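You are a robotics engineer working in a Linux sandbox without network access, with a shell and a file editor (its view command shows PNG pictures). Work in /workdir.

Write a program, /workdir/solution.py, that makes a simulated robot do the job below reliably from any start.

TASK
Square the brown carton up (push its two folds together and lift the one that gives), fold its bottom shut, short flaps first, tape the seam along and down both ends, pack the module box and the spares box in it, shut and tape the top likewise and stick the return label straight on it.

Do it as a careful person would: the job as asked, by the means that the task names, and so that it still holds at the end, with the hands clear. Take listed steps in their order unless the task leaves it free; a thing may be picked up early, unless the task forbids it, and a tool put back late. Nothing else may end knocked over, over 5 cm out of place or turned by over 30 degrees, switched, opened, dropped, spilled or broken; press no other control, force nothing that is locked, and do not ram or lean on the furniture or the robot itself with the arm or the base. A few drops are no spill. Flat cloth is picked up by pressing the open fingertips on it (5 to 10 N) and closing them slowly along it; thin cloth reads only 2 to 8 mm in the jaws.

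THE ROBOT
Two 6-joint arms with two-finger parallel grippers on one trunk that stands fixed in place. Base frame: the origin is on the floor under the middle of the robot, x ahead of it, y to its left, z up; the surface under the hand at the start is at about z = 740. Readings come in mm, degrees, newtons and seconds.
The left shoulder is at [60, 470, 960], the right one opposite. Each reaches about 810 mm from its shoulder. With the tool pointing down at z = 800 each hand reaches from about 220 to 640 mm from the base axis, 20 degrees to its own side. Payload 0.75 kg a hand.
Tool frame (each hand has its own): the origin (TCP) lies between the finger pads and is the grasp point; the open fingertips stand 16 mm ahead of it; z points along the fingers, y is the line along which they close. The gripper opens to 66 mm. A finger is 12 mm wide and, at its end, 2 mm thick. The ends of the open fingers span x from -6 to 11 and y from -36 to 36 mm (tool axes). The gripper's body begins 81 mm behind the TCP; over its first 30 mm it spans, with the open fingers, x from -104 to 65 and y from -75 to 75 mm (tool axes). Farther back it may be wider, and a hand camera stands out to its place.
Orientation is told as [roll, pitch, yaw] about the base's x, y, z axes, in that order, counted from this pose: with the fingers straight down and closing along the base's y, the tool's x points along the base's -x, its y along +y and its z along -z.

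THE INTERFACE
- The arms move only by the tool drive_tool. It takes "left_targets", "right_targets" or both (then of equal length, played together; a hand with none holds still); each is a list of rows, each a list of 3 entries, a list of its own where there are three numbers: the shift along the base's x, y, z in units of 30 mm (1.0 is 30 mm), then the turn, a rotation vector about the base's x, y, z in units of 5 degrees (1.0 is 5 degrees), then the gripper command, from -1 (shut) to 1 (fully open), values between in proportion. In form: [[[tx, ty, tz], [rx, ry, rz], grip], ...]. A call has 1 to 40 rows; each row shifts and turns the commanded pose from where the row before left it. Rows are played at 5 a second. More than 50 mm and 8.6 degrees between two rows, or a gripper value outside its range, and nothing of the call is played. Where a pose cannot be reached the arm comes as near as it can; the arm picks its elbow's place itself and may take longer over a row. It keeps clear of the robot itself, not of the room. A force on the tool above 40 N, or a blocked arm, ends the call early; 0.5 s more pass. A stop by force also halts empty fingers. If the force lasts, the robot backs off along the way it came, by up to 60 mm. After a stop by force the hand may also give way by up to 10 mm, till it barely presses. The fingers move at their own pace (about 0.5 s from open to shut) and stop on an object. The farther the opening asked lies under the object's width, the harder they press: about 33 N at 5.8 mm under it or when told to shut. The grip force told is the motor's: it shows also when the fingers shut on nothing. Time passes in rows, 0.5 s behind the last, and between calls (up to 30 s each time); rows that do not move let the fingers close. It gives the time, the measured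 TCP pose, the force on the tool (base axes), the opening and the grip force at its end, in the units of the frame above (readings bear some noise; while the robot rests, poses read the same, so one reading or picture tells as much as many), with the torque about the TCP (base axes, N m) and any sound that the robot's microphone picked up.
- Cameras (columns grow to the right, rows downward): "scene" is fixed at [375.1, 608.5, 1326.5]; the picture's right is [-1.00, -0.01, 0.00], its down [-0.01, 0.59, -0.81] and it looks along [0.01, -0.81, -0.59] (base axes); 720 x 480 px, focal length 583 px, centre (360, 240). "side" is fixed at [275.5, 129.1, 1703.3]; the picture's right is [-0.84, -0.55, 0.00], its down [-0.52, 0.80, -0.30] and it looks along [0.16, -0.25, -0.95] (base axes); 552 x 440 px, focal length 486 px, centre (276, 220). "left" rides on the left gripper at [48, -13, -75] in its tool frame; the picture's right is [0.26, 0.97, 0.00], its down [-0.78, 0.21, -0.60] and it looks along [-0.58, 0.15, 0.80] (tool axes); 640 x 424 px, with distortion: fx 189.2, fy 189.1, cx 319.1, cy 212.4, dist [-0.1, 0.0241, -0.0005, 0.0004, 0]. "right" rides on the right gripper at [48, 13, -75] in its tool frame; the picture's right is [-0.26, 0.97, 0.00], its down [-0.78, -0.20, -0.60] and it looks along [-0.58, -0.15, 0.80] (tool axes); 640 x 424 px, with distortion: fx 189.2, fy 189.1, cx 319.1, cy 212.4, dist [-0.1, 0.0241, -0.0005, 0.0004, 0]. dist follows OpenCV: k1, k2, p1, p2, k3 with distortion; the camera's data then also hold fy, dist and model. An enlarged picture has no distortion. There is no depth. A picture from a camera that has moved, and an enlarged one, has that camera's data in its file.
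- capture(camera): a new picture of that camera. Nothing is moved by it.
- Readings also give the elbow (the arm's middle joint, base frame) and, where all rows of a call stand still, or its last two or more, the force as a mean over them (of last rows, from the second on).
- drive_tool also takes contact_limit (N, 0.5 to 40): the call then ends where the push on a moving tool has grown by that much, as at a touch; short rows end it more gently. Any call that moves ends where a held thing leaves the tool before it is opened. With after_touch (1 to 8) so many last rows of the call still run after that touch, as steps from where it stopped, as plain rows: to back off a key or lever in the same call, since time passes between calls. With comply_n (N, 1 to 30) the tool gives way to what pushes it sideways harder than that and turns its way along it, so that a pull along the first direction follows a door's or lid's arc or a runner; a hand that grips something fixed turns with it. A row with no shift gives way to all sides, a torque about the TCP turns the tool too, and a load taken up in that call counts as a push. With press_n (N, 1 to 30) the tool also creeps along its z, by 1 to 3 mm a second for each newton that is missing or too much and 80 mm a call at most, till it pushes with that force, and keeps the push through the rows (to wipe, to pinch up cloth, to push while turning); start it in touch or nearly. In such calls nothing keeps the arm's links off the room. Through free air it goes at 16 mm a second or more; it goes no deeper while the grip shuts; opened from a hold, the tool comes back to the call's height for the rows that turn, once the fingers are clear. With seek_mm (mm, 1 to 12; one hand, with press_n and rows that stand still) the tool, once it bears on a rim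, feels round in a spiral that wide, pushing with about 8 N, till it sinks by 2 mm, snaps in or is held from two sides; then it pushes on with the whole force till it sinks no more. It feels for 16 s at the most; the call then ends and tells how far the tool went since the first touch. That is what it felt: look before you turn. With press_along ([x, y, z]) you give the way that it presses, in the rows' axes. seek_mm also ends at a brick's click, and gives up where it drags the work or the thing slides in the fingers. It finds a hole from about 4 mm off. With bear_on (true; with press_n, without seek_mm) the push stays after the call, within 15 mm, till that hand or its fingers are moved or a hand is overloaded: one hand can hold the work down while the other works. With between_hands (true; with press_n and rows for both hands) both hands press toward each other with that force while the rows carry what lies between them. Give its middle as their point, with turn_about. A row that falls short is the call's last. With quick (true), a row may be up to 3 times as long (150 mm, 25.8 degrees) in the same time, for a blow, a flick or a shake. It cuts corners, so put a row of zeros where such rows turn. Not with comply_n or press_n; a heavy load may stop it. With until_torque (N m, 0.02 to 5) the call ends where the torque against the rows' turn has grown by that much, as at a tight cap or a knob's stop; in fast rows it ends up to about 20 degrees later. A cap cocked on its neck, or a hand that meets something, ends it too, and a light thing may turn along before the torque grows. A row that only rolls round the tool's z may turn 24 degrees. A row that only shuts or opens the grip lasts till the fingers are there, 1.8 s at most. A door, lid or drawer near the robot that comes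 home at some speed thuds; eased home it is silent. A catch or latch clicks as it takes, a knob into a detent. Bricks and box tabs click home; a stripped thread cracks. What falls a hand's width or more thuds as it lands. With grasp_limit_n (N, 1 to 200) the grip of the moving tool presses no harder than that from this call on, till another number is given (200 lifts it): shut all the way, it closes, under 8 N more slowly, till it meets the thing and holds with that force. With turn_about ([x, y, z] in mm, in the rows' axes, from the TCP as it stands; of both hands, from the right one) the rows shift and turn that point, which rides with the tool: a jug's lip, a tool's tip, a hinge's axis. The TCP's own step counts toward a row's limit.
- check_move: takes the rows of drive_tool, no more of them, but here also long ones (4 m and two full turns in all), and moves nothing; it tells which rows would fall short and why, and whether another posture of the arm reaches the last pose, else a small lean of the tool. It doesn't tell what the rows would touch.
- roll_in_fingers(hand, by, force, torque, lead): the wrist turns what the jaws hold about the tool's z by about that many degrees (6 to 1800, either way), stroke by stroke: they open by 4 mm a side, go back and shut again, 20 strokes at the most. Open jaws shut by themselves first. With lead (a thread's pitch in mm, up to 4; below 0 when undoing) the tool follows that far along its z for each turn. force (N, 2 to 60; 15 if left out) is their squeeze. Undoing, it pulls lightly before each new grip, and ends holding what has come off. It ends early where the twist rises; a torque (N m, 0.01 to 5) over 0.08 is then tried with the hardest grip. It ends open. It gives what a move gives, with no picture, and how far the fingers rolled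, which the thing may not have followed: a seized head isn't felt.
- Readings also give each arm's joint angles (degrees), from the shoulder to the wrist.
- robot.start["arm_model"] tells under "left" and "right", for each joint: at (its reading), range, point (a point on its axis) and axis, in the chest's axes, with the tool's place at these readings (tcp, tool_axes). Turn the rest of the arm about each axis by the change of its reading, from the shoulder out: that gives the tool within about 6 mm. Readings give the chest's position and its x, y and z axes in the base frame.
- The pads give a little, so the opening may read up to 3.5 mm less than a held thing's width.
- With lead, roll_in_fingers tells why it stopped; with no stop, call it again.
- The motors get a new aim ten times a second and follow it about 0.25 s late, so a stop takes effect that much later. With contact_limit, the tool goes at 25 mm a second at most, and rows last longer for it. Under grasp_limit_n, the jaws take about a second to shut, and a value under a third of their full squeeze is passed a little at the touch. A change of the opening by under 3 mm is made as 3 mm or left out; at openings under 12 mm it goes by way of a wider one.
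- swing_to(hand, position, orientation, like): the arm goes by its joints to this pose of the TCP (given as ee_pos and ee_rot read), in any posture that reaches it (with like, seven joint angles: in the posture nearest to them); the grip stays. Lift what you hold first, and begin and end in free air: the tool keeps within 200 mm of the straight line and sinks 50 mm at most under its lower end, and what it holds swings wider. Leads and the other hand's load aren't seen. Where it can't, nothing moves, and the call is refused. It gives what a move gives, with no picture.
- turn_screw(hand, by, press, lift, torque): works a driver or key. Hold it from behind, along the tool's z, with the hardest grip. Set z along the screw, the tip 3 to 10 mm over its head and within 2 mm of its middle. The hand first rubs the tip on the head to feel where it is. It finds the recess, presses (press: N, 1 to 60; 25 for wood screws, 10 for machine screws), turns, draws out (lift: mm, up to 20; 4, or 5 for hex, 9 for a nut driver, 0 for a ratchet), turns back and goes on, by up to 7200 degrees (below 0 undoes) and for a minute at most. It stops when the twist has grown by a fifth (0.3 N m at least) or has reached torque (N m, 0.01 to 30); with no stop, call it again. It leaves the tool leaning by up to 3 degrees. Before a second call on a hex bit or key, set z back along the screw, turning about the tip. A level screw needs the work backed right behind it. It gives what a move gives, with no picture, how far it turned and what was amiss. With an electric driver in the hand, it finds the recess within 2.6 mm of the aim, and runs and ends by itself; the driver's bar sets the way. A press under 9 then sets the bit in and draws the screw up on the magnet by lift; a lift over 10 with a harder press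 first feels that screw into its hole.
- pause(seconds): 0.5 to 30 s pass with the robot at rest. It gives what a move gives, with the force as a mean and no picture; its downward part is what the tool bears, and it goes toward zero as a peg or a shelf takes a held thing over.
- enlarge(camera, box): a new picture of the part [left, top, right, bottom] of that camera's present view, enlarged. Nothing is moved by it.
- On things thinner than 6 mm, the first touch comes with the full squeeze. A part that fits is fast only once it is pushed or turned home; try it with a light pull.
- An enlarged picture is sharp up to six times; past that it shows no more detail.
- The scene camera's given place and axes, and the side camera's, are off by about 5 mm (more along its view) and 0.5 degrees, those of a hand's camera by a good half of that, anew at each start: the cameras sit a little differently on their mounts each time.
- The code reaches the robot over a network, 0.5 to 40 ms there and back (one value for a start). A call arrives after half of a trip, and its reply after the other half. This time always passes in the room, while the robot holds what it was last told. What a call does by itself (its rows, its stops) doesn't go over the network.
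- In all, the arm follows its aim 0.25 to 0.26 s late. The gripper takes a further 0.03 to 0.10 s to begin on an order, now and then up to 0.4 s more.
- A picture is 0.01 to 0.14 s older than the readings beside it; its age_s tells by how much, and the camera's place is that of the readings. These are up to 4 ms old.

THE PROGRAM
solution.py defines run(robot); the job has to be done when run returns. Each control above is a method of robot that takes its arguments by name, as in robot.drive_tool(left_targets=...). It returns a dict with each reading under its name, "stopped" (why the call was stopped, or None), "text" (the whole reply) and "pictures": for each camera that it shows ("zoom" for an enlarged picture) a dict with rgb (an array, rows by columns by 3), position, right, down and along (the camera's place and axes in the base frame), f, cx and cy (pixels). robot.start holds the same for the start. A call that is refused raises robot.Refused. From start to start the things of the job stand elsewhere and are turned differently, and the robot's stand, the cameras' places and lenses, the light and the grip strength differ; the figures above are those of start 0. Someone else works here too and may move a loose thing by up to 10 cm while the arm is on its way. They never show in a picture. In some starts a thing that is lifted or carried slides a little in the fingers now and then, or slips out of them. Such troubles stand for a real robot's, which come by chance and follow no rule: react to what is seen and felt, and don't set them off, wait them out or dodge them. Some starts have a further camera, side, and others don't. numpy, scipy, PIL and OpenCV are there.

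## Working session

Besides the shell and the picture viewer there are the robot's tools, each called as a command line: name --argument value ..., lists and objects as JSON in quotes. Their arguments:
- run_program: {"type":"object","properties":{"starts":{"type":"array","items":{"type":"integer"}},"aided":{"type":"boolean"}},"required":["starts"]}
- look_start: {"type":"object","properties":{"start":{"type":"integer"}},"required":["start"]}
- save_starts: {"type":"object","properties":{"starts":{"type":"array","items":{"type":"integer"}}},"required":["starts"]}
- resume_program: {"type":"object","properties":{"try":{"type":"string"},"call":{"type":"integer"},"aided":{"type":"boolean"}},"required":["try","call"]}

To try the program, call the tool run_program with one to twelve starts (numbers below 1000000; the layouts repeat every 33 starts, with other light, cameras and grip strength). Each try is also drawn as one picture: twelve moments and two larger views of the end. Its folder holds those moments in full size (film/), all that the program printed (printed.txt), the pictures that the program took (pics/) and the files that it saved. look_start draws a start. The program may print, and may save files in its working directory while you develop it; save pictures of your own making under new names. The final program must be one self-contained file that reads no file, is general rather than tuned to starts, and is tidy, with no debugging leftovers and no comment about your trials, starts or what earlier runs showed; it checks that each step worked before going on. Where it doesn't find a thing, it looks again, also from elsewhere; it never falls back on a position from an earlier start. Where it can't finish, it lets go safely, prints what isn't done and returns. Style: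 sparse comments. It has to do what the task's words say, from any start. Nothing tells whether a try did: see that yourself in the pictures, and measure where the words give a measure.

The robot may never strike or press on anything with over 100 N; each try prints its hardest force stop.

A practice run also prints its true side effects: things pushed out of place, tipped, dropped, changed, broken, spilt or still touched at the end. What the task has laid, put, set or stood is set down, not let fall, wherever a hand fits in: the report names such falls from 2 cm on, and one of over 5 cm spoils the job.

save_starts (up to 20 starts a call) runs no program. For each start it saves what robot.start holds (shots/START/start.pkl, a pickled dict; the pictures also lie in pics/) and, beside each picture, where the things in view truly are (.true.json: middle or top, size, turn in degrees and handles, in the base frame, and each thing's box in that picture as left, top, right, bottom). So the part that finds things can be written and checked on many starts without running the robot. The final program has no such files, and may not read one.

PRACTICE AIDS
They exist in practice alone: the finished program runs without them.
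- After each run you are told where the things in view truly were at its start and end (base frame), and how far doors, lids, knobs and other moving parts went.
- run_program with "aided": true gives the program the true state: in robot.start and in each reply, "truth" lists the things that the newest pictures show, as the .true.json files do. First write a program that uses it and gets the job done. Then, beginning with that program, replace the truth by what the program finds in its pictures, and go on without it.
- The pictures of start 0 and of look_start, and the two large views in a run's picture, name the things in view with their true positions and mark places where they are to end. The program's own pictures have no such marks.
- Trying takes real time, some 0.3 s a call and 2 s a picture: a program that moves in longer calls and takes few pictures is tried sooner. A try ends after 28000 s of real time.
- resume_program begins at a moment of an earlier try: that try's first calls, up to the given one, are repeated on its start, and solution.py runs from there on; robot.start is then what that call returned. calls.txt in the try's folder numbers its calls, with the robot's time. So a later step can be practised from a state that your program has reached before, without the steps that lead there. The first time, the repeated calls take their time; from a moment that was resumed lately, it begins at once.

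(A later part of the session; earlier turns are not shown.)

```bash
cd /workdir; cat src/ways.py src/plan.py; cat dev/p1.py dev/off.py dev/data.py dev/a2.py
```

```text
# ---------------------------------------------------------------- the ways of the hands

def bearing(h, p): return np.degrees(np.arctan2(*(A(p)[:2] - SHOULDER[h][:2])[::-1]))
def spare(ways): return min(ease(h, way)[0] for h, way in ways.items())


def easiest(h, ways, enough=12):
    best = -999, None
    for way in ways:
        best = max(best, (ease(h, way)[0], way), key=lambda pair: pair[0])
        if best[0] > enough:
            break
    return best[1]


def dragging(C0, C1):
    """Two fingertips press on the flat carton and slide it from C0 to C1."""
    path, ways = [blend(C0, C1, s) for s in np.linspace(0, 1, 7)], {}
    for h, p in (('left', [-45, -20, 9]), ('right', [175, 0, 12])):
        head = bearing(h, at(path[3], p)) - yaw_of(path[3])
        tools = [tool(p, head + aside, tilt) for aside in (0, 25, -25) for tilt in (15, 30, 42, 52)]
        ways[h] = easiest(h, ([up(C0 @ T, 70)] + [C @ T for C in path] + [up(C1 @ T, 70)] for T in tools))
    return ways


def at_left_fold(C, x, z, tilt=30): return C @ tool([x, 0, z], 0, tilt, 90)
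def at_right_fold(C, x, z, tilt=35): return C @ tool([x, 0, z], 180, tilt, -90)
def right_fold(a): return A([100 + 140 * cd(a), 0, 3.5 + 140 * sd(a)])


def lifting(C, a, above=0):
    """The fingertips in the groove of the right fold, with the walls at the angle a."""
    x, _, z = right_fold(a) + 2 * A([cd(a / 2), 0, sd(a / 2)])
    return at_right_fold(C, x, z + above, np.interp(a, [0, 40, 80, 120], [35, 50, 50, 35]))


def squaring(C):
    left = (-120, 90), (-110, 0), (-100, 0, 46), (-115, 8, 46), (-125, 40, 40), (-210, 190, 30)
    return {'left': [at_left_fold(C, *p) for p in left],
            'right': [at_right_fold(C, 260, 90), at_right_fold(C, 250, 0)] + [lifting(C, a) for a in (0, 40, 80, 120, 135)]}


def standing(tube, station):
    """The right hand pinches the upper wall of the lying tube and stands the tube on end; also the tube's poses."""
    M, E, a = tube.middle(), up(place(station), 120), tube.x[3]
    path = [up(blend(M, E, s), np.interp(s, [0, 0.3, 0.7, 1], [25, 60, 45, 15])) for s in np.linspace(0, 1, 11)] + [E]

    def pinch(depth, askew=0):
        return tf([70 * cd(a), 70 * sd(a) + 1.75, 120], rx(-askew)) @ tf([0, askew, 16 - depth], DOWN)

    way = [up(M @ pinch(-20, 18), 60), M @ pinch(-12, 18), M @ pinch(50, 18)] + [T @ pinch(88) for T in [M, *path, up(E, 105)]]
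    return easiest('right', ([T @ tf(R=rz(roll)) for T in way] for roll in (0, 180))), path


DIAGONAL = unit([89.4, -59.4, 0])


def fork(M, h, tilt, out=0.0):
    """Half open fingers astride one of the two upright edges on the carton's DIAGONAL."""
    head = 45 + 90 * SIGN[h]
    return M @ tool(SIGN[h] * A([103.5, -73.5, 0]) + (20 - out - 6 * abs(cd(tilt))) * rz(head)[:, 0], head, tilt, 180)


def flipping(x0, x1, sense):
    """Both hands turn the carton over about its diagonal, from the place x0 to x1; also the carton's poses."""
    swerve = wrap(x1[2] - x0[2] + 67.2, 180)

    def pose(s, z):
        x = A(x0[:2]) + s * (A(x1[:2]) - x0[:2])
        return tf([*x, BENCH + z], rz(x0[2] + s * swerve) @ rv(sense * 180 * s * DIAGONAL)), 90 - 35 * cd(180 * s)

    over = [pose(s, np.interp(s, [0, 0.15, 0.7, 1], [167, 220, 220, 160])) for s in np.linspace(0, 1, 19)]
    path = [pose(0, 97), pose(0, 147), *over, pose(1, 90), pose(1, 70)]
    first, last = path[0][0], path[-1][0]
    return {h: [up(fork(first, h, 55, 45), 60), fork(first, h, 55, 35)] + [fork(M, h, tilt) for M, tilt in path]
            + [fork(last, h, 125, 35), up(fork(last, h, 125, 35), 100)] for h in HANDS}, [M for M, _ in path]


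def on_flap(U, side, a, x, tilt=0, roll=0, r=45):
    """Fingers astride a long flap that is folded in by a."""
    return U @ tf([0, 71.75 * side, 0], rx(side * a)) @ tool([x, 0, r], 0, tilt, roll)


def over_flap(a, r):
    """How far inward and up from its crease a fingertip lies on a flap that is folded in by a."""
    return r * sd(a) - 3.5 * cd(a), r * cd(a) + 3.5 * sd(a)


def carrying(thing, P, Q, high, turn, tilt):
    """Take a box at P from above and set it down at Q."""
    G = tf(R=rz(turn)) @ tool([-15 + 1.3 * tilt, 0, thing.size[2] - 16], 0, tilt)
    return [up(P @ G, 75), P @ G, up(P @ G, BENCH + high - P[2, 3]), up(Q @ G, BENCH + high - Q[2, 3]), Q @ G]


GUN_GRIP = tf([-44, -17, 26], ry(-43) @ rz(180) @ DOWN)
TAPE_PASS = (150, 0, 25), (116, -45, 35), (116, 14, 30), (0, 14, 0), (-112, 14, -45), (-116, -60, -58), (-140, -60, -30), (-140, 50, -25)


def rolling(U, x, z, lean):
    """The gun's pose with its roller at x, z in the plane of the seam."""
    R = rz(180) @ ry(-lean) @ np.column_stack([-EZ, -EX, EY])
    return U @ tf([x, 0, z], R) @ tf(-ROLLER - [0, 0, 29])


def on_label(P, y, z=0, tilt=68, roll=90): return P @ tool([0, y, z], 90, tilt, roll)
def label_place(U): return U @ tf([0, -33, 1.75], rz(-90))
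def laying(Q, a, roll): return on_label(Q, 50 - 85 * cd(a), 85 * sd(a) + 1, 62 + a / 5, roll)


def labelling(P, Q):
    def way(roll):
        take = [on_label(P, y, z, roll=roll) for y, z in ((-100, 60), (-70, 8), (-35, 0), (-36, 12), (-45, 50), (-100, 110))]
        return take + [up(laying(Q, 32, roll), 50), laying(Q, 30, roll), laying(Q, 6, roll), on_label(Q, -120, 80, 62, roll)]

    roll = max((90, -90), key=lambda r: ease('left', way(r))[0])
    return way(roll), roll

# ---------------------------------------------------------------- planning

def footprint(*clouds, below=55):
    """A map of what these clouds of points sweep, low over the bench."""
    out = np.zeros(GRID.shape[:2], np.float32)
    for P in clouds:
        P = P[P[:, 2] < BENCH + below, :2]
        if len(P):
            cv2.fillConvexPoly(out, cv2.convexHull(np.rint((P - GRID[0, 0]) / CELL).astype(np.int32)[:, ::-1].copy()), below)
    return out


def places(xs, ys, yaws): return np.stack(np.meshgrid(xs, ys, yaws), -1).reshape(-1, 3).astype(float)


def spread_out(X, P):
    """The points P of a thing's own frame, at each of the places X."""
    c, s = cd(X[:, 2:]), sd(X[:, 2:])
    return np.dstack([X[:, :1] + c * P[:, 0] - s * P[:, 1], X[:, 1:2] + s * P[:, 0] + c * P[:, 1], 0 * c + P[:, 2] + BENCH])


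def low(P, below):
    """The lowest of these points in each square centimetre."""
    P = P[np.argsort(P[:, 2])]
    P = P[P[:, 2] < below]
    return P[np.unique((P[:, :2] / 10).round(), axis=0, return_index=True)[1]]


def tube_cloud(tube, path):
    P = at(inv(tube.middle()), cloud(tube.faces(tube.x), 30))
    return np.vstack([at(M, P) for M in path])


def plan_squaring(flat, boxes, room, front, station):
    """Where to square the carton up, and the clouds of points that this sweeps."""
    C0, slab = flat.pose(), cloud(flat.local, 15)
    tubes = [Tube('lying', [0, 0, 0], a) for a in (45, 90, 135)]
    hands = [low(hand_cloud(way), 130) for way in squaring(np.eye(4)).values()]
    parts = hands + [low(np.vstack([slab] + [cloud(t.faces(t.x), 20) - BENCH * EZ for t in tubes]), 130)]
    X = np.vstack([flat.x, places(np.arange(280, 500, 15), np.arange(-230, 61, 15), np.arange(-125, -34, 7.5))])
    X = X[(spread_out(X, A([[-110, 0, 0], [255, 0, 0]]))[..., 0].min(1) > front + 30) & (X[:, 0] + 70 * cd(X[:, 2]) > front + 95)]
    clear = A([room(P).min() for x in np.array_split(X, 40) for P in spread_out(x, np.vstack(parts))])
    X, clear = X[clear >= 10], clear[clear >= 10]
    cost = norm(X[:, :2] - flat.x[:2]) + 2 * np.abs(X[:, 2] - flat.x[2])
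    cost += 80 * (cost > 0) - 14 * clear.clip(0, 25)
    for thing in boxes:
        P = np.vstack(parts)
        cost += 150 * (Room(0 * GRID[..., 0], [thing])(spread_out(X, P[P[:, 2] < 55])).min(1) < 15)
    near = room(at(C0, slab)).clip(0, 10) - 5
    for x in X[np.argsort(cost)]:
        C, tube = place(x), Tube('lying', x, 80)
        swept = A([at(blend(C0, C, s), slab) for s in np.linspace(0, 1, 9)])
        if (room(swept) < near).any() or spare(squaring(C)) < 8:
            continue
        way, path = standing(tube, station)
        carried = tube_cloud(tube, path)
        if ease('right', way)[0] > 8 and room(carried).min() > 10 and room(hand_cloud(way, 66)).min() > 10 and spare(dragging(C0, C)) > 4:
            return x, [swept.reshape(-1, 3), carried] + [at(C, P) for P in parts]
    raise Trouble('there is no room to square the carton up')


def plan_flip(tube, room, front):
    """The ways of the hands and of the carton for turning it over."""
    best = -999, None
    shape = at(inv(up(tube.pose(), 97)), cloud(tube.faces(tube.x), 30))
    X = places(np.arange(max(340, front + 120), 461, 20), np.arange(-170, -69, 20), tube.x[2] - 67 + A([-24, -12, 0, 12, 24]))
    for x in X[np.argsort(norm(X - tube.x[:3] - [-10, 40, -67]))]:
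        for sense in (1, -1):
            ways, path = flipping(tube.x, x, sense)
            clear = min(room(np.vstack([at(M, shape) for M in path[-8:]])).min(),
                        *(room(hand_cloud(way[-5:], 40)).min() for way in ways.values()))
            if clear - 10 > best[0]:
                best = max(best, (min(spare(ways), clear - 10), (x, ways, path)), key=lambda pair: pair[0])
        if best[0] > 7:
            break
    if best[0] < 1:
        raise Trouble('there is no room to turn the carton over')
    return best[1]


def plan_carry(h, thing, P, Q, room, heights=(75, 115, 215, 290), tilts=(10, 0, 20, 30)):
    """A way on which that hand brings the box from P to Q, or None."""
    shape = cloud(thing.local, 20)
    for high in heights:
        if room(A([at(tf([*T[:2, 3], BENCH + high], T[:3, :3]), shape) for T in dense([P, Q], 20)])).min() > 15:
            break
    for tilt in tilts:
        ways = [carrying(thing, P, Q @ tf(R=rz(about)), high, turn, tilt) for turn in (0, 180) for about in (0, 180)]
        for way in sorted(ways, key=lambda way: norm(turn_between(way[2], way[3]))):
            if ease(h, way)[0] > 4 and room(hand_cloud(way[:2], 66)).min() >= 5:
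                return way


def plan_parking(thing, room, keep_out, front, wanted=None):
    """A hand, its way and a free place for the box; `wanted` is a further test of that place."""
    shape = np.vstack([cloud(thing.local, 15), cloud(block([0, 0, 20], [30, 90, 10]), 15)])
    X = places(np.arange(front + 30, 600, 15), np.arange(-120, 451, 15), np.arange(0, 180, 22.5))
    P = spread_out(X, low(shape, 50))
    clear = np.minimum(room(P).min(1), Room(keep_out, [])(P).min(1))
    on_bench = spread_out(X, thing.local.reshape(-1, 3))[..., 0].min(1) > front - 10
    far = norm(X[:, :2] - SHOULDER['right'][:2])
    cost = (far.clip(540) if wanted else 0.3 * norm(X[:, :2] - thing.x[:2]) + 100 * (far > 575)) - 4 * clear
    order = np.argsort(cost)
    for x in X[order[((clear >= 15) & on_bench & (norm(X[:, :2] - SHOULDER['left'][:2]) < 660))[order]]][:150]:
        for h in HANDS:
            way = plan_carry(h, thing, thing.pose(), place(x), room)
            if way and room(hand_cloud(way[3:], 66)).min() >= 10 and (not wanted or wanted(place(x))):
                return h, way
    raise Trouble(f'there is no place for the {thing.name}')
exec(open('off.py').read())
ims = []
for s in map(int, sys.argv[1:]):
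    X, _, front, H = pickle.load(open(f'/tmp/cal{s}.pkl', 'rb')); T = make(); H[:, GRID[0, :, 1] < -500] = 0
    for th, x in zip(T, X): th.x = x
    flat, module, spares, gun, feeder = T; t0 = time.time()
    st = A([np.clip(front + 170, 380, 430), -178, -46]); room = Room(H, [gun, feeder])
    try:
        x, clouds = plan_squaring(flat, [module, spares], room, front, st)
    except Trouble as e: print(s, e); continue
    P = np.vstack(clouds[2:])
    print(s, 'from', flat.x.round(), 'to', x.round(), 'room', room(P).min(), f'{time.time() - t0:.0f}s', end=' ')
    try:
        xf, ways, path = plan_flip(Tube('inverted', st + [-5, 10, 4], 90, [90] * 4), room, front)
        print('flip', xf, round(spare(ways)), [room(hand_cloud(w, 40)).min() for w in ways.values()], f'{time.time() - t0:.0f}s', end=' ')
    except Trouble as e: print(e, end=' ')
    for state in ('inverted', 'upright'):
        U = Tube(state, st).rim(); G = dense([rolling(U, *p) for p in TAPE_PASS])
        gc = np.vstack([at(g, cloud(gun.local, 20)) for g in G]); hc = hand_cloud([g @ GUN_GRIP for g in G], 22)
        r2 = Room(H, [feeder]); print('tape', r2(gc).min(), r2(hc).min(), round(gc[:, 2].min()), round(ease('right', [g @ GUN_GRIP for g in G])[0]), end=' ')
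    w, roll = labelling(up(feeder.pose(), 75), label_place(U)); print('label', round(ease('left', w)[0]), Room(H, [Tube('upright', st, 90, [90] * 4)])(hand_cloud(w[:6], 26)).min(), 'gun', round(ease('right', [gun.pose() @ GUN_GRIP, up(gun.pose() @ GUN_GRIP, 150)])[0]))
    K = footprint(*clouds, gc)
    im = cv2.applyColorMap(np.clip(np.sqrt(H) * 15, 0, 255).astype(np.uint8), cv2.COLORMAP_JET)[..., ::-1].copy(); im[H == 0] = 255; im[GRID[..., 0] < front] = 190; im[K > 0] = (255, 230, 160)
    im = cv2.resize(im, None, fx=2, fy=2, interpolation=cv2.INTER_NEAREST)
    for th, xx, c in [(t, t.x, (0, 0, 0)) for t in T] + [(flat, x, (255, 0, 0))]:
        for f in th.faces(xx): cv2.polylines(im, [((f[:, :2] - GRID[0, 0]) / CELL * 2)[:, ::-1].astype(np.int32)], True, c)
    ims.append(im[::-1, ::-1])
mont(ims, 3, f'/tmp/m{sys.argv[1]}.png')
import time, sys
from data import *
for f in ('base', 'view', 'shape', 'see', 'ways', 'plan'): exec(open(f'/workdir/src/{f}.py').read())
np.set_printoptions(suppress=True, linewidth=220, precision=1)
def read(r, h): return tf(r[h + '_ee_pos'], Rotation.from_euler('xyz', r[h + '_ee_rot'], degrees=True).as_matrix() @ DOWN)
def view(e, cams):
    h = e['h']; p = e['r']['pictures'][h]
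    if h not in HANDS: return View(p, cams[h])
    T = read(e['r'], h); rough = np.delete(A(e['r'][h + '_joint angles'], float), 2)
    return View(p, cams[h], follow(h, T, rough), T)
def truth(L):
    t = {}
    for e in L: t.update({x['name']: x for x in e['r'].get('truth', [])})
    return t
def overlay(v, things, scale=1, found=None):
    img = cv2.resize(np.clip(v.rgb * v.camera.gain, 0, 255).astype(np.uint8), None, fx=scale, fy=scale, interpolation=cv2.INTER_CUBIC)
    E = outline(v, v.pose(), np.concatenate([t.faces(t.x) for t in things]), np.concatenate([t.kinds for t in things]))
    for pts, col in ((E[2], (255, 0, 255)),) + (((found[2], (255, 255, 0)),) if found else ()):
        for u in pts: cv2.circle(img, tuple((((u + 0.5) * scale - 0.5) * 16).round().astype(int)), 14, col, -1, cv2.LINE_AA, 4)
    return img
PAL = A([(170,120,70),(90,150,120),(0,200,0),(255,140,0),(255,120,190),(0,60,255),(150,190,240),(128,128,128),(0,0,0),(255,255,255)], np.float32)
def painted(v): return (v.image()[..., :-3] @ PAL).astype(np.uint8)
def survey_views(run):
    L = load(run); cams = {c: Camera(c) for c in (*HANDS, 'scene')}
    for c in cams: cams[c].balance([e['r']['pictures'][c]['rgb'] for e in L if e['h'] == c and e['tag'] in ('', 'survey')])
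    return L, cams, [view(e, cams) for e in L if e['tag'] in ('', 'survey')]
def make(): return [flat_carton(), box('module box', 'pink', (160, 52, 30)), box('spares box', 'green', (95, 50, 32)), tape_gun(), label_feeder()]
TN = ['brown carton', 'module box', 'spares box', 'blue tape gun', 'return label']
import pickle, glob, numpy as np, cv2
def load(run):
    return pickle.load(open(glob.glob(f'/workdir/runs/{run}/**/log.pkl', recursive=True)[0], 'rb'))
def mont(ims, cols, fn='/tmp/m.png', scale=1):
    ims = [cv2.resize(i, None, fx=scale, fy=scale, interpolation=cv2.INTER_AREA) for i in ims] if scale != 1 else ims
    h = max(i.shape[0] for i in ims); w = max(i.shape[1] for i in ims)
    W = np.zeros((h * ((len(ims) + cols - 1) // cols), w * cols, 3), np.uint8)
    for i, im in enumerate(ims): W[i // cols * h:i // cols * h + im.shape[0], i % cols * w:i % cols * w + im.shape[1]] = im
    cv2.imwrite(fn, W[..., ::-1])
SV = [0, 2, 3, 5, 8, 11, 16, 19, 24, 27]
exec(open('off.py').read())
def errs(things, t):
    out = []
    for th, n in zip(things, TN):
        g = t[n]; x = th.x.copy()
        out.append(A([x[0] - g['centre'][0], x[1] - g['centre'][1], wrap(x[2] - g['yaw'], th.period)]))
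    return ' '.join(str(e.round(1)) for e in out)
for s in map(int, sys.argv[1:]):
    L, cams, V = survey_views(f'081_start{s}'); t = truth(L); things = make(); t0 = time.time()
    align(V, things[:4]); print(s, 'align', len(align.seen), np.sort(align.r)[[len(align.r) // 2, -3, -2, -1]], [sum(i == k for _, i, _, _ in align.seen) for k in range(4)], end=' ')
    sh = []
    for th in things: th.x, q = spot(V, th); sh.append(int(q * 100))
    print(sh, max(np.abs(eval(errs(things, t).replace(']', ' ').replace('[', ' ').strip().replace('  ', ' ').replace('  ', ' ').replace('  ', ' ').replace(' ', ',')))))
    fit(V, things, list(cams.values()))
    B, H = heights(V, things)
    print('  fit', errs(things, t), f'rms {np.median(np.abs(fit.r)) * 1.48:.2f} {time.time() - t0:.0f}s')
    pickle.dump(([th.x for th in things], {c: cams[c].error for c in cams}, B, H), open(f'/tmp/cal{s}.pkl', 'wb'))
```

```bash
cd /workdir; cat dev/job0.py dev/job1.py dev/gun0.py
```

```text
def see(b, C=None, tag='a'):
    b.snap(tag, 'side', centre=at(b.memo['C'] if C is None else C, [30, 0, 60]), size=260)
def true_lying(b):
    """Frame on the bench under the front wall, from whichever walls are in view."""
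    see(b); t = b.now
    a = [t[n]['now'] for n in ('brown carton left wall', 'brown carton right wall') if n in t][0]
    w = t['brown carton back wall']; ey = -A(w['axis']); ey[2] = 0
    ey = unit(ey); ex = np.cross(ey, EZ)
    p = A(w['centre']) - 140 * cd(a) * ex
    if 'brown carton' in t: p = A(t['brown carton']['centre'])
    C = tf([p[0], p[1], TABLE], np.column_stack([ex, ey, EZ])); b.memo['C'] = C
    return C, a
def yaw_of(C): return np.degrees(np.arctan2(C[1, 0], C[0, 0]))
def drag(b, C, G):
    L = lambda C, z: tool(at(C, [-30, 0, z]), yaw_of(C) + 20, 30, 0)
    R = lambda C, z: tool(at(C, [170, 0, z]), yaw_of(C) + 170, 15, 0)
    b.go(left=L(C, 120), right=R(C, 120), gl=-1, gr=-1)
    b.go(left=L(C, 22), right=R(C, 25)); b.go(left=L(C, 9), right=R(C, 12), step=6)
    b.go(fl=-7 * EZ, fr=-7 * EZ, rows=2)
    way = [blend(C, G, s) for s in np.linspace(0, 1, 6)[1:]]
    b.go(left=[L(c, 9) for c in way], right=[R(c, 12) for c in way], step=12, hold=1)
    b.go(left=L(G, 100), right=R(G, 100), fl=0 * EZ, fr=0 * EZ)
corner = lambda a: A([100 + 140 * cd(a), 3.5 + 140 * sd(a)])
def pop(b, C):
    ex = C[:3, 0]; y = yaw_of(C)
    L = lambda x, z, t=30: tool(at(C, [x, 0, z]), y, t, 90)
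    R = lambda x, z, t=35: tool(at(C, [x, 0, z]), y + 180, t, -90)
    b.go(left=L(-125, 100), right=R(265, 100), gl=-1, gr=-1)
    b.go(left=L(-108, 20), right=R(255, 25)); b.settle('left', 'right')
    b.go(left=L(-108, 0), right=R(250, 8.5), step=4, hold=1)
    b.go(fl=-8 * EZ, rows=3, hold=1)
    b.go(right=R(242, 8.5), step=4, hold=1); b.settle('right', tol=0.7)
    b.go(right=R(236, 8.5), step=4, hold=1)
    b.go(fl=6 * ex - 8 * EZ, fr=-6 * ex, rows=5, hold=1)
    b.go(right=R(233, 26), step=4, hold=1)
    for f in (12, 16, 20, 23, 26, 29, 32):
        b.go(fl=f * .7 * ex - 8 * EZ, fr=-f * ex, rows=3, hold=2)
        C, a = true_lying(b)
        if a > 5: break
    def notch(a, up):
        p = corner(a) + 2 * A([cd(a / 2), sd(a / 2)])
        return R(p[0], p[1] + up, 35 + min(a, 40) * 15 / 40)
    def toward(a, f):
        d = unit(corner(a) - [-100, 3.5]); return -f * (d[0] * ex + d[1] * EZ)
    b.go(right=[notch(a, 6) for a in (15, 20)], fr=toward(20, 8), fl=5 * ex - 8 * EZ, step=8)
    b.go(right=[notch(a, 3) for a in range(25, 71, 5)], fr=toward(60, 3), fl=2 * ex - 6 * EZ, step=10, hold=1); see(b)
    b.go(right=[tf(0.3 * (70 - a) * ex) @ notch(a, 0) for a in range(65, 19, -5)], fr=0 * EZ, fl=-6 * EZ, step=12)
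    b.shift('right', 25 * ex, gr=1)
def square(b):
    C, a0 = true_lying(b); ex = C[:3, 0]; y = yaw_of(C)
    L = lambda x, z, t=30: tool(at(C, [x, 0, z]), y, t, 90)
    def vee(a, s, out=0):
        t = np.interp(a, [50, 90], [52, 35])
        u = max(a, 90 - t)
        p = corner(a) - s * A([cd(u), sd(u)]) + (3.5 + out) * A([sd(u), -cd(u)]) + 33 * A([-cd(t), sd(t)])
        return tool(at(C, [p[0], 0, p[1]]), y + 180, t, -90)
    b.go(right=[vee(a0, -10, 12), vee(a0, 22, 10)], step=10)
    xl = at(inv(C), tip(b.cmd['left']))[0]
    b.go(right=[vee(a, 22) for a in np.linspace(a0, 60, 8)], step=12)
    b.go(right=[vee(a, 24) for a in np.linspace(65, 90, 6)], left=[L(xl, 0, t) for t in np.linspace(30, 43, 6)], step=10, hold=1)
    C, a = true_lying(b)
    b.go(right=vee(90, 35), step=5); b.go(fr=-14 * EZ, rows=4, hold=1); see(b)
    b.go(left=[L(-115, 8, 43), L(-125, 20, 40), L(-170, 110, 40)], fl=0 * EZ)
def wedge(b):
    C, a = true_lying(b); ex = C[:3, 0]; y = yaw_of(C)
    b.shift('right', 140 * cd(a) * -ex, step=3, hold=1); C, a = true_lying(b)
    def F(a, z=45):
        r = np.interp(a, [80, 120], [52, 40])
        return tool(at(C, [-101.75 + r * sd(a) - 5 * cd(a), -44 - r * cd(a) - 5 * sd(a), z]), y + np.interp(a, [0, 120], [20, 50]), 62, 0)
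    b.swing('left', tf([0, 50, 40]) @ F(-10), True); b.go(left=F(-10)); b.settle('left')
    for lo, hi in ((0, 60), (70, 90), (100, 125)):
        b.go(left=[F(a) for a in np.linspace(lo, hi, 5)], step=10, hold=1); see(b)

NAMES = {'brown carton': 'fw', **{f'brown carton {n} wall': n[0] + 'w' for n in ('left', 'right', 'back')},
         **{f'brown carton {n} {e} flap': n[0] + e[0] for n in ('left', 'right', 'back', 'front') for e in ('top', 'bottom')}}
def base_of(B, a): return B @ tf([-70 * cd(a), 0, -3.5 - 70 * sd(a)])
def mid_of(C, a): return C @ tf([70 * cd(a), 0, 3.5 + 70 * sd(a)])
def see(b, tag='a', cam='side', size=260):
    b.snap(tag, cam, centre=b.memo['B'][:3, 3], size=size)
def true_pose(b, B=None, **k):
    """Frame at the middle of the tube, its angle and the flaps' angles."""
    if B is not None: b.memo['B'] = B
    see(b, **k); t = {NAMES[n]: v for n, v in b.now.items() if n in NAMES}; B = b.memo['B']
    a = ([t[n]['now'] for n in ('lw', 'rw') if n in t] + [180 - t[n]['now'] for n in ('bw',) if n in t] + [90])[0]
    f = {n: v['now'] for n, v in t.items() if n[1] != 'w'}
    pose = lambda x: tf(B[:3, 3] + x[:3], rv(x[3:]) @ B[:3, :3])
    def err(x):
        P = panels(base_of(pose(x), a), a, **f)
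        return np.concatenate([P[n][0][:3, 3] - v['centre'] for n, v in t.items()] + [x * .01])
    s = least_squares(err, np.zeros(6)); B = pose(s.x); b.memo['B'] = B
    b.say('B', B[:3, 3].round(), 'X', B[:3, 0].round(2), 'Y', B[:3, 1].round(2), a, 'res', np.abs(s.fun).max().round(1))
    return B, a, f
def yaw_of(C): return np.degrees(np.arctan2(C[1, 0], C[0, 0]))
def true_lying(b):
    B, a, f = true_pose(b); C = base_of(B, a)
    return tf([C[0, 3], C[1, 3], TABLE], rz(yaw_of(C))), a
corner = lambda a: A([100 + 140 * cd(a), 3.5 + 140 * sd(a)])
def pop(b, C):
    ex = C[:3, 0]; y = yaw_of(C)
    L = lambda x, z, t=30: tool(at(C, [x, 0, z]), y, t, 90)
    R = lambda x, z, t=35: tool(at(C, [x, 0, z]), y + 180, t, -90)
    b.go(left=L(-125, 100), right=R(265, 100), gl=-1, gr=-1)
    b.go(left=L(-108, 30), right=R(255, 25)); b.settle('left', 'right')
    b.go(left=L(-108, 0), right=R(250, 8.5), step=4, hold=1)
    b.go(fl=-8 * EZ, rows=3, hold=1)
    b.go(right=R(242, 8.5), step=4, hold=1); b.settle('right', tol=0.7)
    b.go(right=R(236, 8.5), step=4, hold=1)
    b.go(fl=6 * ex - 8 * EZ, fr=-6 * ex, rows=5, hold=1)
    b.go(right=R(233, 26), step=4, hold=1)
    for f in (12, 16, 20, 23, 26, 29, 32):
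        b.go(fl=f * .7 * ex - 8 * EZ, fr=-f * ex, rows=3, hold=2)
        C, a = true_lying(b)
        if a > 5: break
    def notch(a, up):
        p = corner(a) + 2 * A([cd(a / 2), sd(a / 2)])
        return R(p[0], p[1] + up, np.interp(a, [0, 40, 80, 120], [35, 50, 50, 35]))
    def toward(a, f):
        d = unit(corner(a) - [-100, 3.5]); return -f * (d[0] * ex + d[1] * EZ)
    xl = at(inv(C), tip(b.cmd['left']))[0]
    b.go(right=[notch(a, 6) for a in (15, 20)], fr=toward(20, 8), fl=5 * ex - 8 * EZ, step=8)
    b.go(right=[notch(a, 3) for a in range(25, 61, 5)], fr=toward(60, 3), fl=2 * ex - 6 * EZ, step=10, hold=1); true_lying(b)
    b.go(right=[notch(a, 0) for a in range(65, 91, 5)], left=[L(xl, 0, t) for t in np.linspace(30, 46, 6)], fr=toward(90, 3), step=10, hold=1)
    b.go(fr=-10 * EZ, rows=3, hold=1); true_lying(b)
    b.go(left=[L(-115, 8, 46), L(-125, 40, 40), L(-230, 200, 30)], fl=0 * EZ)
    b.go(right=[notch(a, 0) for a in range(95, 116, 5)], fr=-5 * EZ, step=10)
    b.go(right=[notch(a, 0) for a in range(120, 136, 5)], fr=-3 * EZ, step=8, hold=1); true_lying(b)
    b.go(right=[notch(a, 2) for a in range(130, 49, -5)], fr=0 * EZ, step=12)
    b.shift('right', 30 * ex + 30 * EZ); b.shift('right', 60 * EZ); true_lying(b)
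def turn(b, mid, yaw, by, spot, high, y0=(0, 0), squeeze=6):
    """Take the carton between the hands by its end walls, give it a quarter turn and set it down with `mid` at spot/high."""
    def hands(p, yaw, psi, out):
        R = rz(yaw) @ rx(psi)
        return [tf(p, R) @ tool([s * (105 + out), 0, 0], 90 + 90 * s, 48, 0) for s in (-1, 1)]
    def go(way, **k):
        l, r = zip(*[hands(*w) for w in way]); b.go(left=list(l), right=list(r), **k)
    ex = rz(yaw)[:, 0]; p0 = -by / 2; mid = A(mid, float)
    up = A([spot[0], spot[1], TABLE + 160]); y1 = spot[2]; end = A([up[0], up[1], TABLE + high])
    come = [(mid + [0, 0, 90], yaw, p0, 35), (mid, yaw, p0, 30)]
    over = [(up + (1 - s) * A([mid[0] - up[0], mid[1] - up[1], 0]), yaw + s * (y1 - yaw), p0 + s * by, 4) for s in np.linspace(0, 1, 13)]
    b.enter(**dict(zip(HANDS, map(list, zip(*[hands(*w) for w in come + [(mid, yaw, p0, 0)] + over + [(end, y1, -p0, 0)]])))))
    go(come[1:], gl=1, gr=1); b.settle(*HANDS); go([(mid, yaw, p0, 3)], step=4, hold=1); true_pose(b)
    b.go(fl=squeeze * ex, fr=-squeeze * ex, rows=4, hold=1); true_pose(b)
    ex = rz(y1)[:, 0]
    go(over[:1], step=15)
    go(over[1:], fl=squeeze * ex, fr=-squeeze * ex, hold=1)
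    B = b.memo['B']; true_pose(b, tf(up, rv(by * ex) @ B[:3, :3]))
    go([(end, y1, -p0, 4)], step=10, hold=1)
    b.go(fl=0 * ex, fr=0 * ex, rows=3); go([(end, y1, -p0, 30)], step=8); go([(end + [0, 0, 110], y1, 0, 50)])
def stand(b, B, a, spot):
    """Pinch the upper wall through the bottom end and stand the tube on its top flaps."""
    edge = tf([70 * cd(a), -120, 70 * sd(a) + 1.75])
    G = lambda d, pitch=0, off=0: edge @ tf(R=rx(-pitch)) @ tf([0, d - 16, off], axes(EY, EZ))
    E = tf([spot[0], spot[1], TABLE + 120], rz(spot[2]) @ rx(-90))
    lift = lambda T, z: tf([0, 0, z]) @ T
    over = [lift(blend(B, E, s), np.interp(s, [0, .3, .7, 1], [25, 60, 45, 15])) for s in np.linspace(0, 1, 11)]
    ways = [[T @ r for T in [lift(B @ G(-20, 18, 18), 60), B @ G(-12, 18, 18), B @ G(50, 18, 18), B @ G(88)] + [T @ G(88) for T in over + [E]]] for r in (tf(), tf(R=rz(180)))]
    way = max(ways, key=lambda w: ease('right', w)[0])
    b.enter(right=way, floor=890); b.go(right=way[1], gr=1, step=15); b.settle('right'); b.go(right=way[2:4], step=12, hold=1)
    b.go(gr=-1, rows=4); true_pose(b)
    b.load['right'] = (1.1, at(inv(way[3]), B[:3, 3]))
    b.go(right=way[4:-1], step=15, hold=1); true_pose(b, over[-1])
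    b.load['right'] = (0, np.zeros(3))
    b.go(right=way[-1], step=5, hold=1); b.go(gr=-0.3, rows=4); b.shift('right', 115 * EZ, step=15)
def opening(B):
    """Frame in the upper opening of a standing carton, at the level of the long flaps' creases."""
    return tf([B[0, 3], B[1, 3], B[2, 3] + 48], rz(yaw_of(B)))
def on_short(U, s, a, r=48, tilt=32):
    """Closed fingertips on the outer face of the short flap at end s, folded in by a."""
    return U @ tool([s * (101.75 - r * sd(a) + 3.5 * cd(a)), 0, -4 + r * cd(a) + 3.5 * sd(a)], 90 + 90 * s, tilt, 90 * -s)
def on_long(U, h, s, a, x=0, r=50, tilt=35, roll=0):
    """Closed fingertips on the outer face of the long flap at side s."""
    return U @ tool([x, s * (71.75 - r * sd(a) + 5 * cd(a)), r * cd(a) + 4 * sd(a)], 90 + 90 * SG[h], tilt, roll)
def arc_at(a, r, off=3.5):
    """(inward, up) from a crease to a point over the outer face of its flap, folded in by a."""
    return r * sd(a) - off * cd(a), r * cd(a) + off * sd(a)
up = lambda T, z: tf([0, 0, z]) @ T
def apart(Tl, Tr, wl=0, wr=66):
    from scipy.spatial import cKDTree
    return cKDTree(at(Tl, np.vstack([BODY, fingers(wl)]))).query(at(Tr, np.vstack([BODY, fingers(wr)])))[0].min()

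def fold(b, U):
    ex, ey = U[:3, 0], U[:3, 1]
    def R(a, r=55):
        i, z = arc_at(a, r); return U @ tf([101.75 - i - 33, -3, z - 4 + 16], axes(-EZ, -EX))
    def L(a):
        i, z = arc_at(a, np.interp(a, [60, 105], [55, 38])); return U @ tool([-101.75 + i - 2, -38, z - 4], 0, np.interp(a, [0, 90], [35, 42]), 90)
    mid = U @ tf([0, -3, -30 + 16], axes(-EZ, -EX))
    b.go(gl=-1, gr=1); b.enter(floor=U[2, 3] + 82, left=[up(L(-15), 70), L(-15), L(105)], right=[up(R(-12), 50), R(-12), mid])
    b.say('HIT', [round(apart(L(a), T)) for a, T in ((60, R(60)), (105, R(105)), (105, mid))])
    b.go(left=L(-15), right=R(-12)); b.go(left=L(0), right=R(0), step=8)
    b.go(left=L(15), right=R(15), fl=4 * ex, fr=-4 * ex, step=5)
    b.go(left=[L(a) for a in range(30, 106, 15)], right=[R(a) for a in np.linspace(30, 108, 6)], fl=-5 * EZ, fr=-4 * EZ, step=10)
    b.go(right=mid, step=6, hold=1); B, _, _ = true_pose(b); U = opening(B)
    def N(a, back=0): return U @ tf([0, 71.75, 0], rx(a)) @ tool([-78, 0, 45], 0, 45, 0) @ tf([0, 0, -back])
    b.go(left=[L(60), up(L(0), 45)], fl=0 * EZ, fr=-7 * EZ); b.enter(floor=U[2, 3] + 20, left=[up(N(0, 60), 10), N(0), N(25), N(50)])
    b.say('HIT', [round(apart(N(a), mid, 30)) for a in (0, 25, 50)])
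    b.go(gl=0.1, rows=2); b.go(left=N(0), step=15, hold=1); b.go(gl=-1, rows=4); true_pose(b)
    b.go(left=[N(a) for a in range(5, 51, 5)], fl=-7 * EZ, hold=1); true_pose(b)
    b.go(right=up(mid, 110), fr=0 * EZ, step=15)
def fold2(b):
    z = b.memo['B'][2, 3]; B, _, _ = true_pose(b); B[2, 3] = z; U = opening(B); ex, ey = U[:3, 0], U[:3, 1]
    def F(a):
        i, z = arc_at(a, np.interp(a, [30, 90], [58, 42])); return U @ tool([10, -71.75 + i - np.interp(a, [0, 30], [7, 2]), z], 150, 25, 180)
    b.go(gr=-1); b.enter(floor=U[2, 3] + 82, right=[up(F(-15), 50), F(-15), F(90)]); b.go(right=F(-15))
    b.go(right=F(0), step=8); b.go(right=F(15), fl=-4 * ey - 7 * EZ, fr=5 * ey, step=5)
    N = lambda a: U @ tf([0, 71.75, 0], rx(a)) @ tool([-78, 0, 45], 0, 45, 0)
    b.go(right=[F(a) for a in range(30, 91, 10)], left=[N(a) for a in (50, 48, 42, 36, 30, 25, 25)], fl=0 * EZ, fr=-10 * EZ, step=8, hold=1); true_pose(b)
    def H(a):
        i, z = arc_at(a, np.interp(a, [30, 90], [58, 38.5])); return U @ tool([-55, 71.75 - i - 33, z + 2], 0, 40, 0)
    b.say('HIT', [round(apart(H(a), F(90), 66, 0)) for a in (20, 50, 90)])
    b.go(gl=1, rows=3)
    b.go(left=H(20)); true_pose(b)
    b.go(left=[H(a) for a in range(30, 91, 10)], fl=-14 * EZ, step=8, hold=1); true_pose(b)
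    b.go(right=up(b.cmd['right'], 100), fr=0 * EZ); true_pose(b)

ROLLER = A([141.5, -51, 0])
def gun_pose(p, head, lean):
    R = rz(head) @ ry(-lean) @ np.column_stack([-EZ, -EX, np.cross(-EZ, -EX)])
    return tf(A(p, float) - R @ ROLLER, R)
def gun_in_hand(b):
    if 'blue tape gun' not in b.truth: return inv(GRIP)
    t = b.truth['blue tape gun']; Ti = inv(b.pose('right'))
    c, h = at(Ti, t['centre']), at(Ti, t['handles'][0])
    G0 = inv(GRIP); d = (c - h) @ G0[:3, :3]
    a = np.degrees(np.arctan2(d[2], d[0]))
    G = tf(c, G0[:3, :3] @ ry(-a))
    b.say('in hand', round(a, 1), at(inv(G), [0, 0, 0]).round(0), 'handle miss', (at(G, [-93, -16, 0]) - h).round(1))
    return G
GRIP = tf([-44, -16, -3], ry(-43) @ rz(180) @ DOWN)
def pick_gun(b, G):
    T = G @ GRIP
    b.enter(floor=1000, right=[up(T, 120), T]); b.go(right=tf([-10, 0, 45]) @ T, gr=0.5)
    b.settle('right')
    b.go(right=T, step=10, hold=1); b.settle('right')
    b.go(gr=-1, hold=4)
    b.load['right'] = (4.5, at(inv(T) @ G, [30, 0, 0]))
    b.shift('right', [0, 0, 150], step=15, hold=2)
    b.look('right'); b.report()
    return gun_in_hand(b)
def put_gun(b, G):
    T = G @ GRIP
    b.enter(floor=1000, right=[up(T, 150), T]); b.go(right=up(T, 35))
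    b.load['right'] = (0, np.zeros(3)); b.point['right'] = A([0, 0, 16.])
    b.go(right=up(T, 1), step=5, hold=1); b.go(gr=0.5, rows=4); b.go(right=[tf([-10, 0, 45]) @ T, up(T, 150)], step=15)
```

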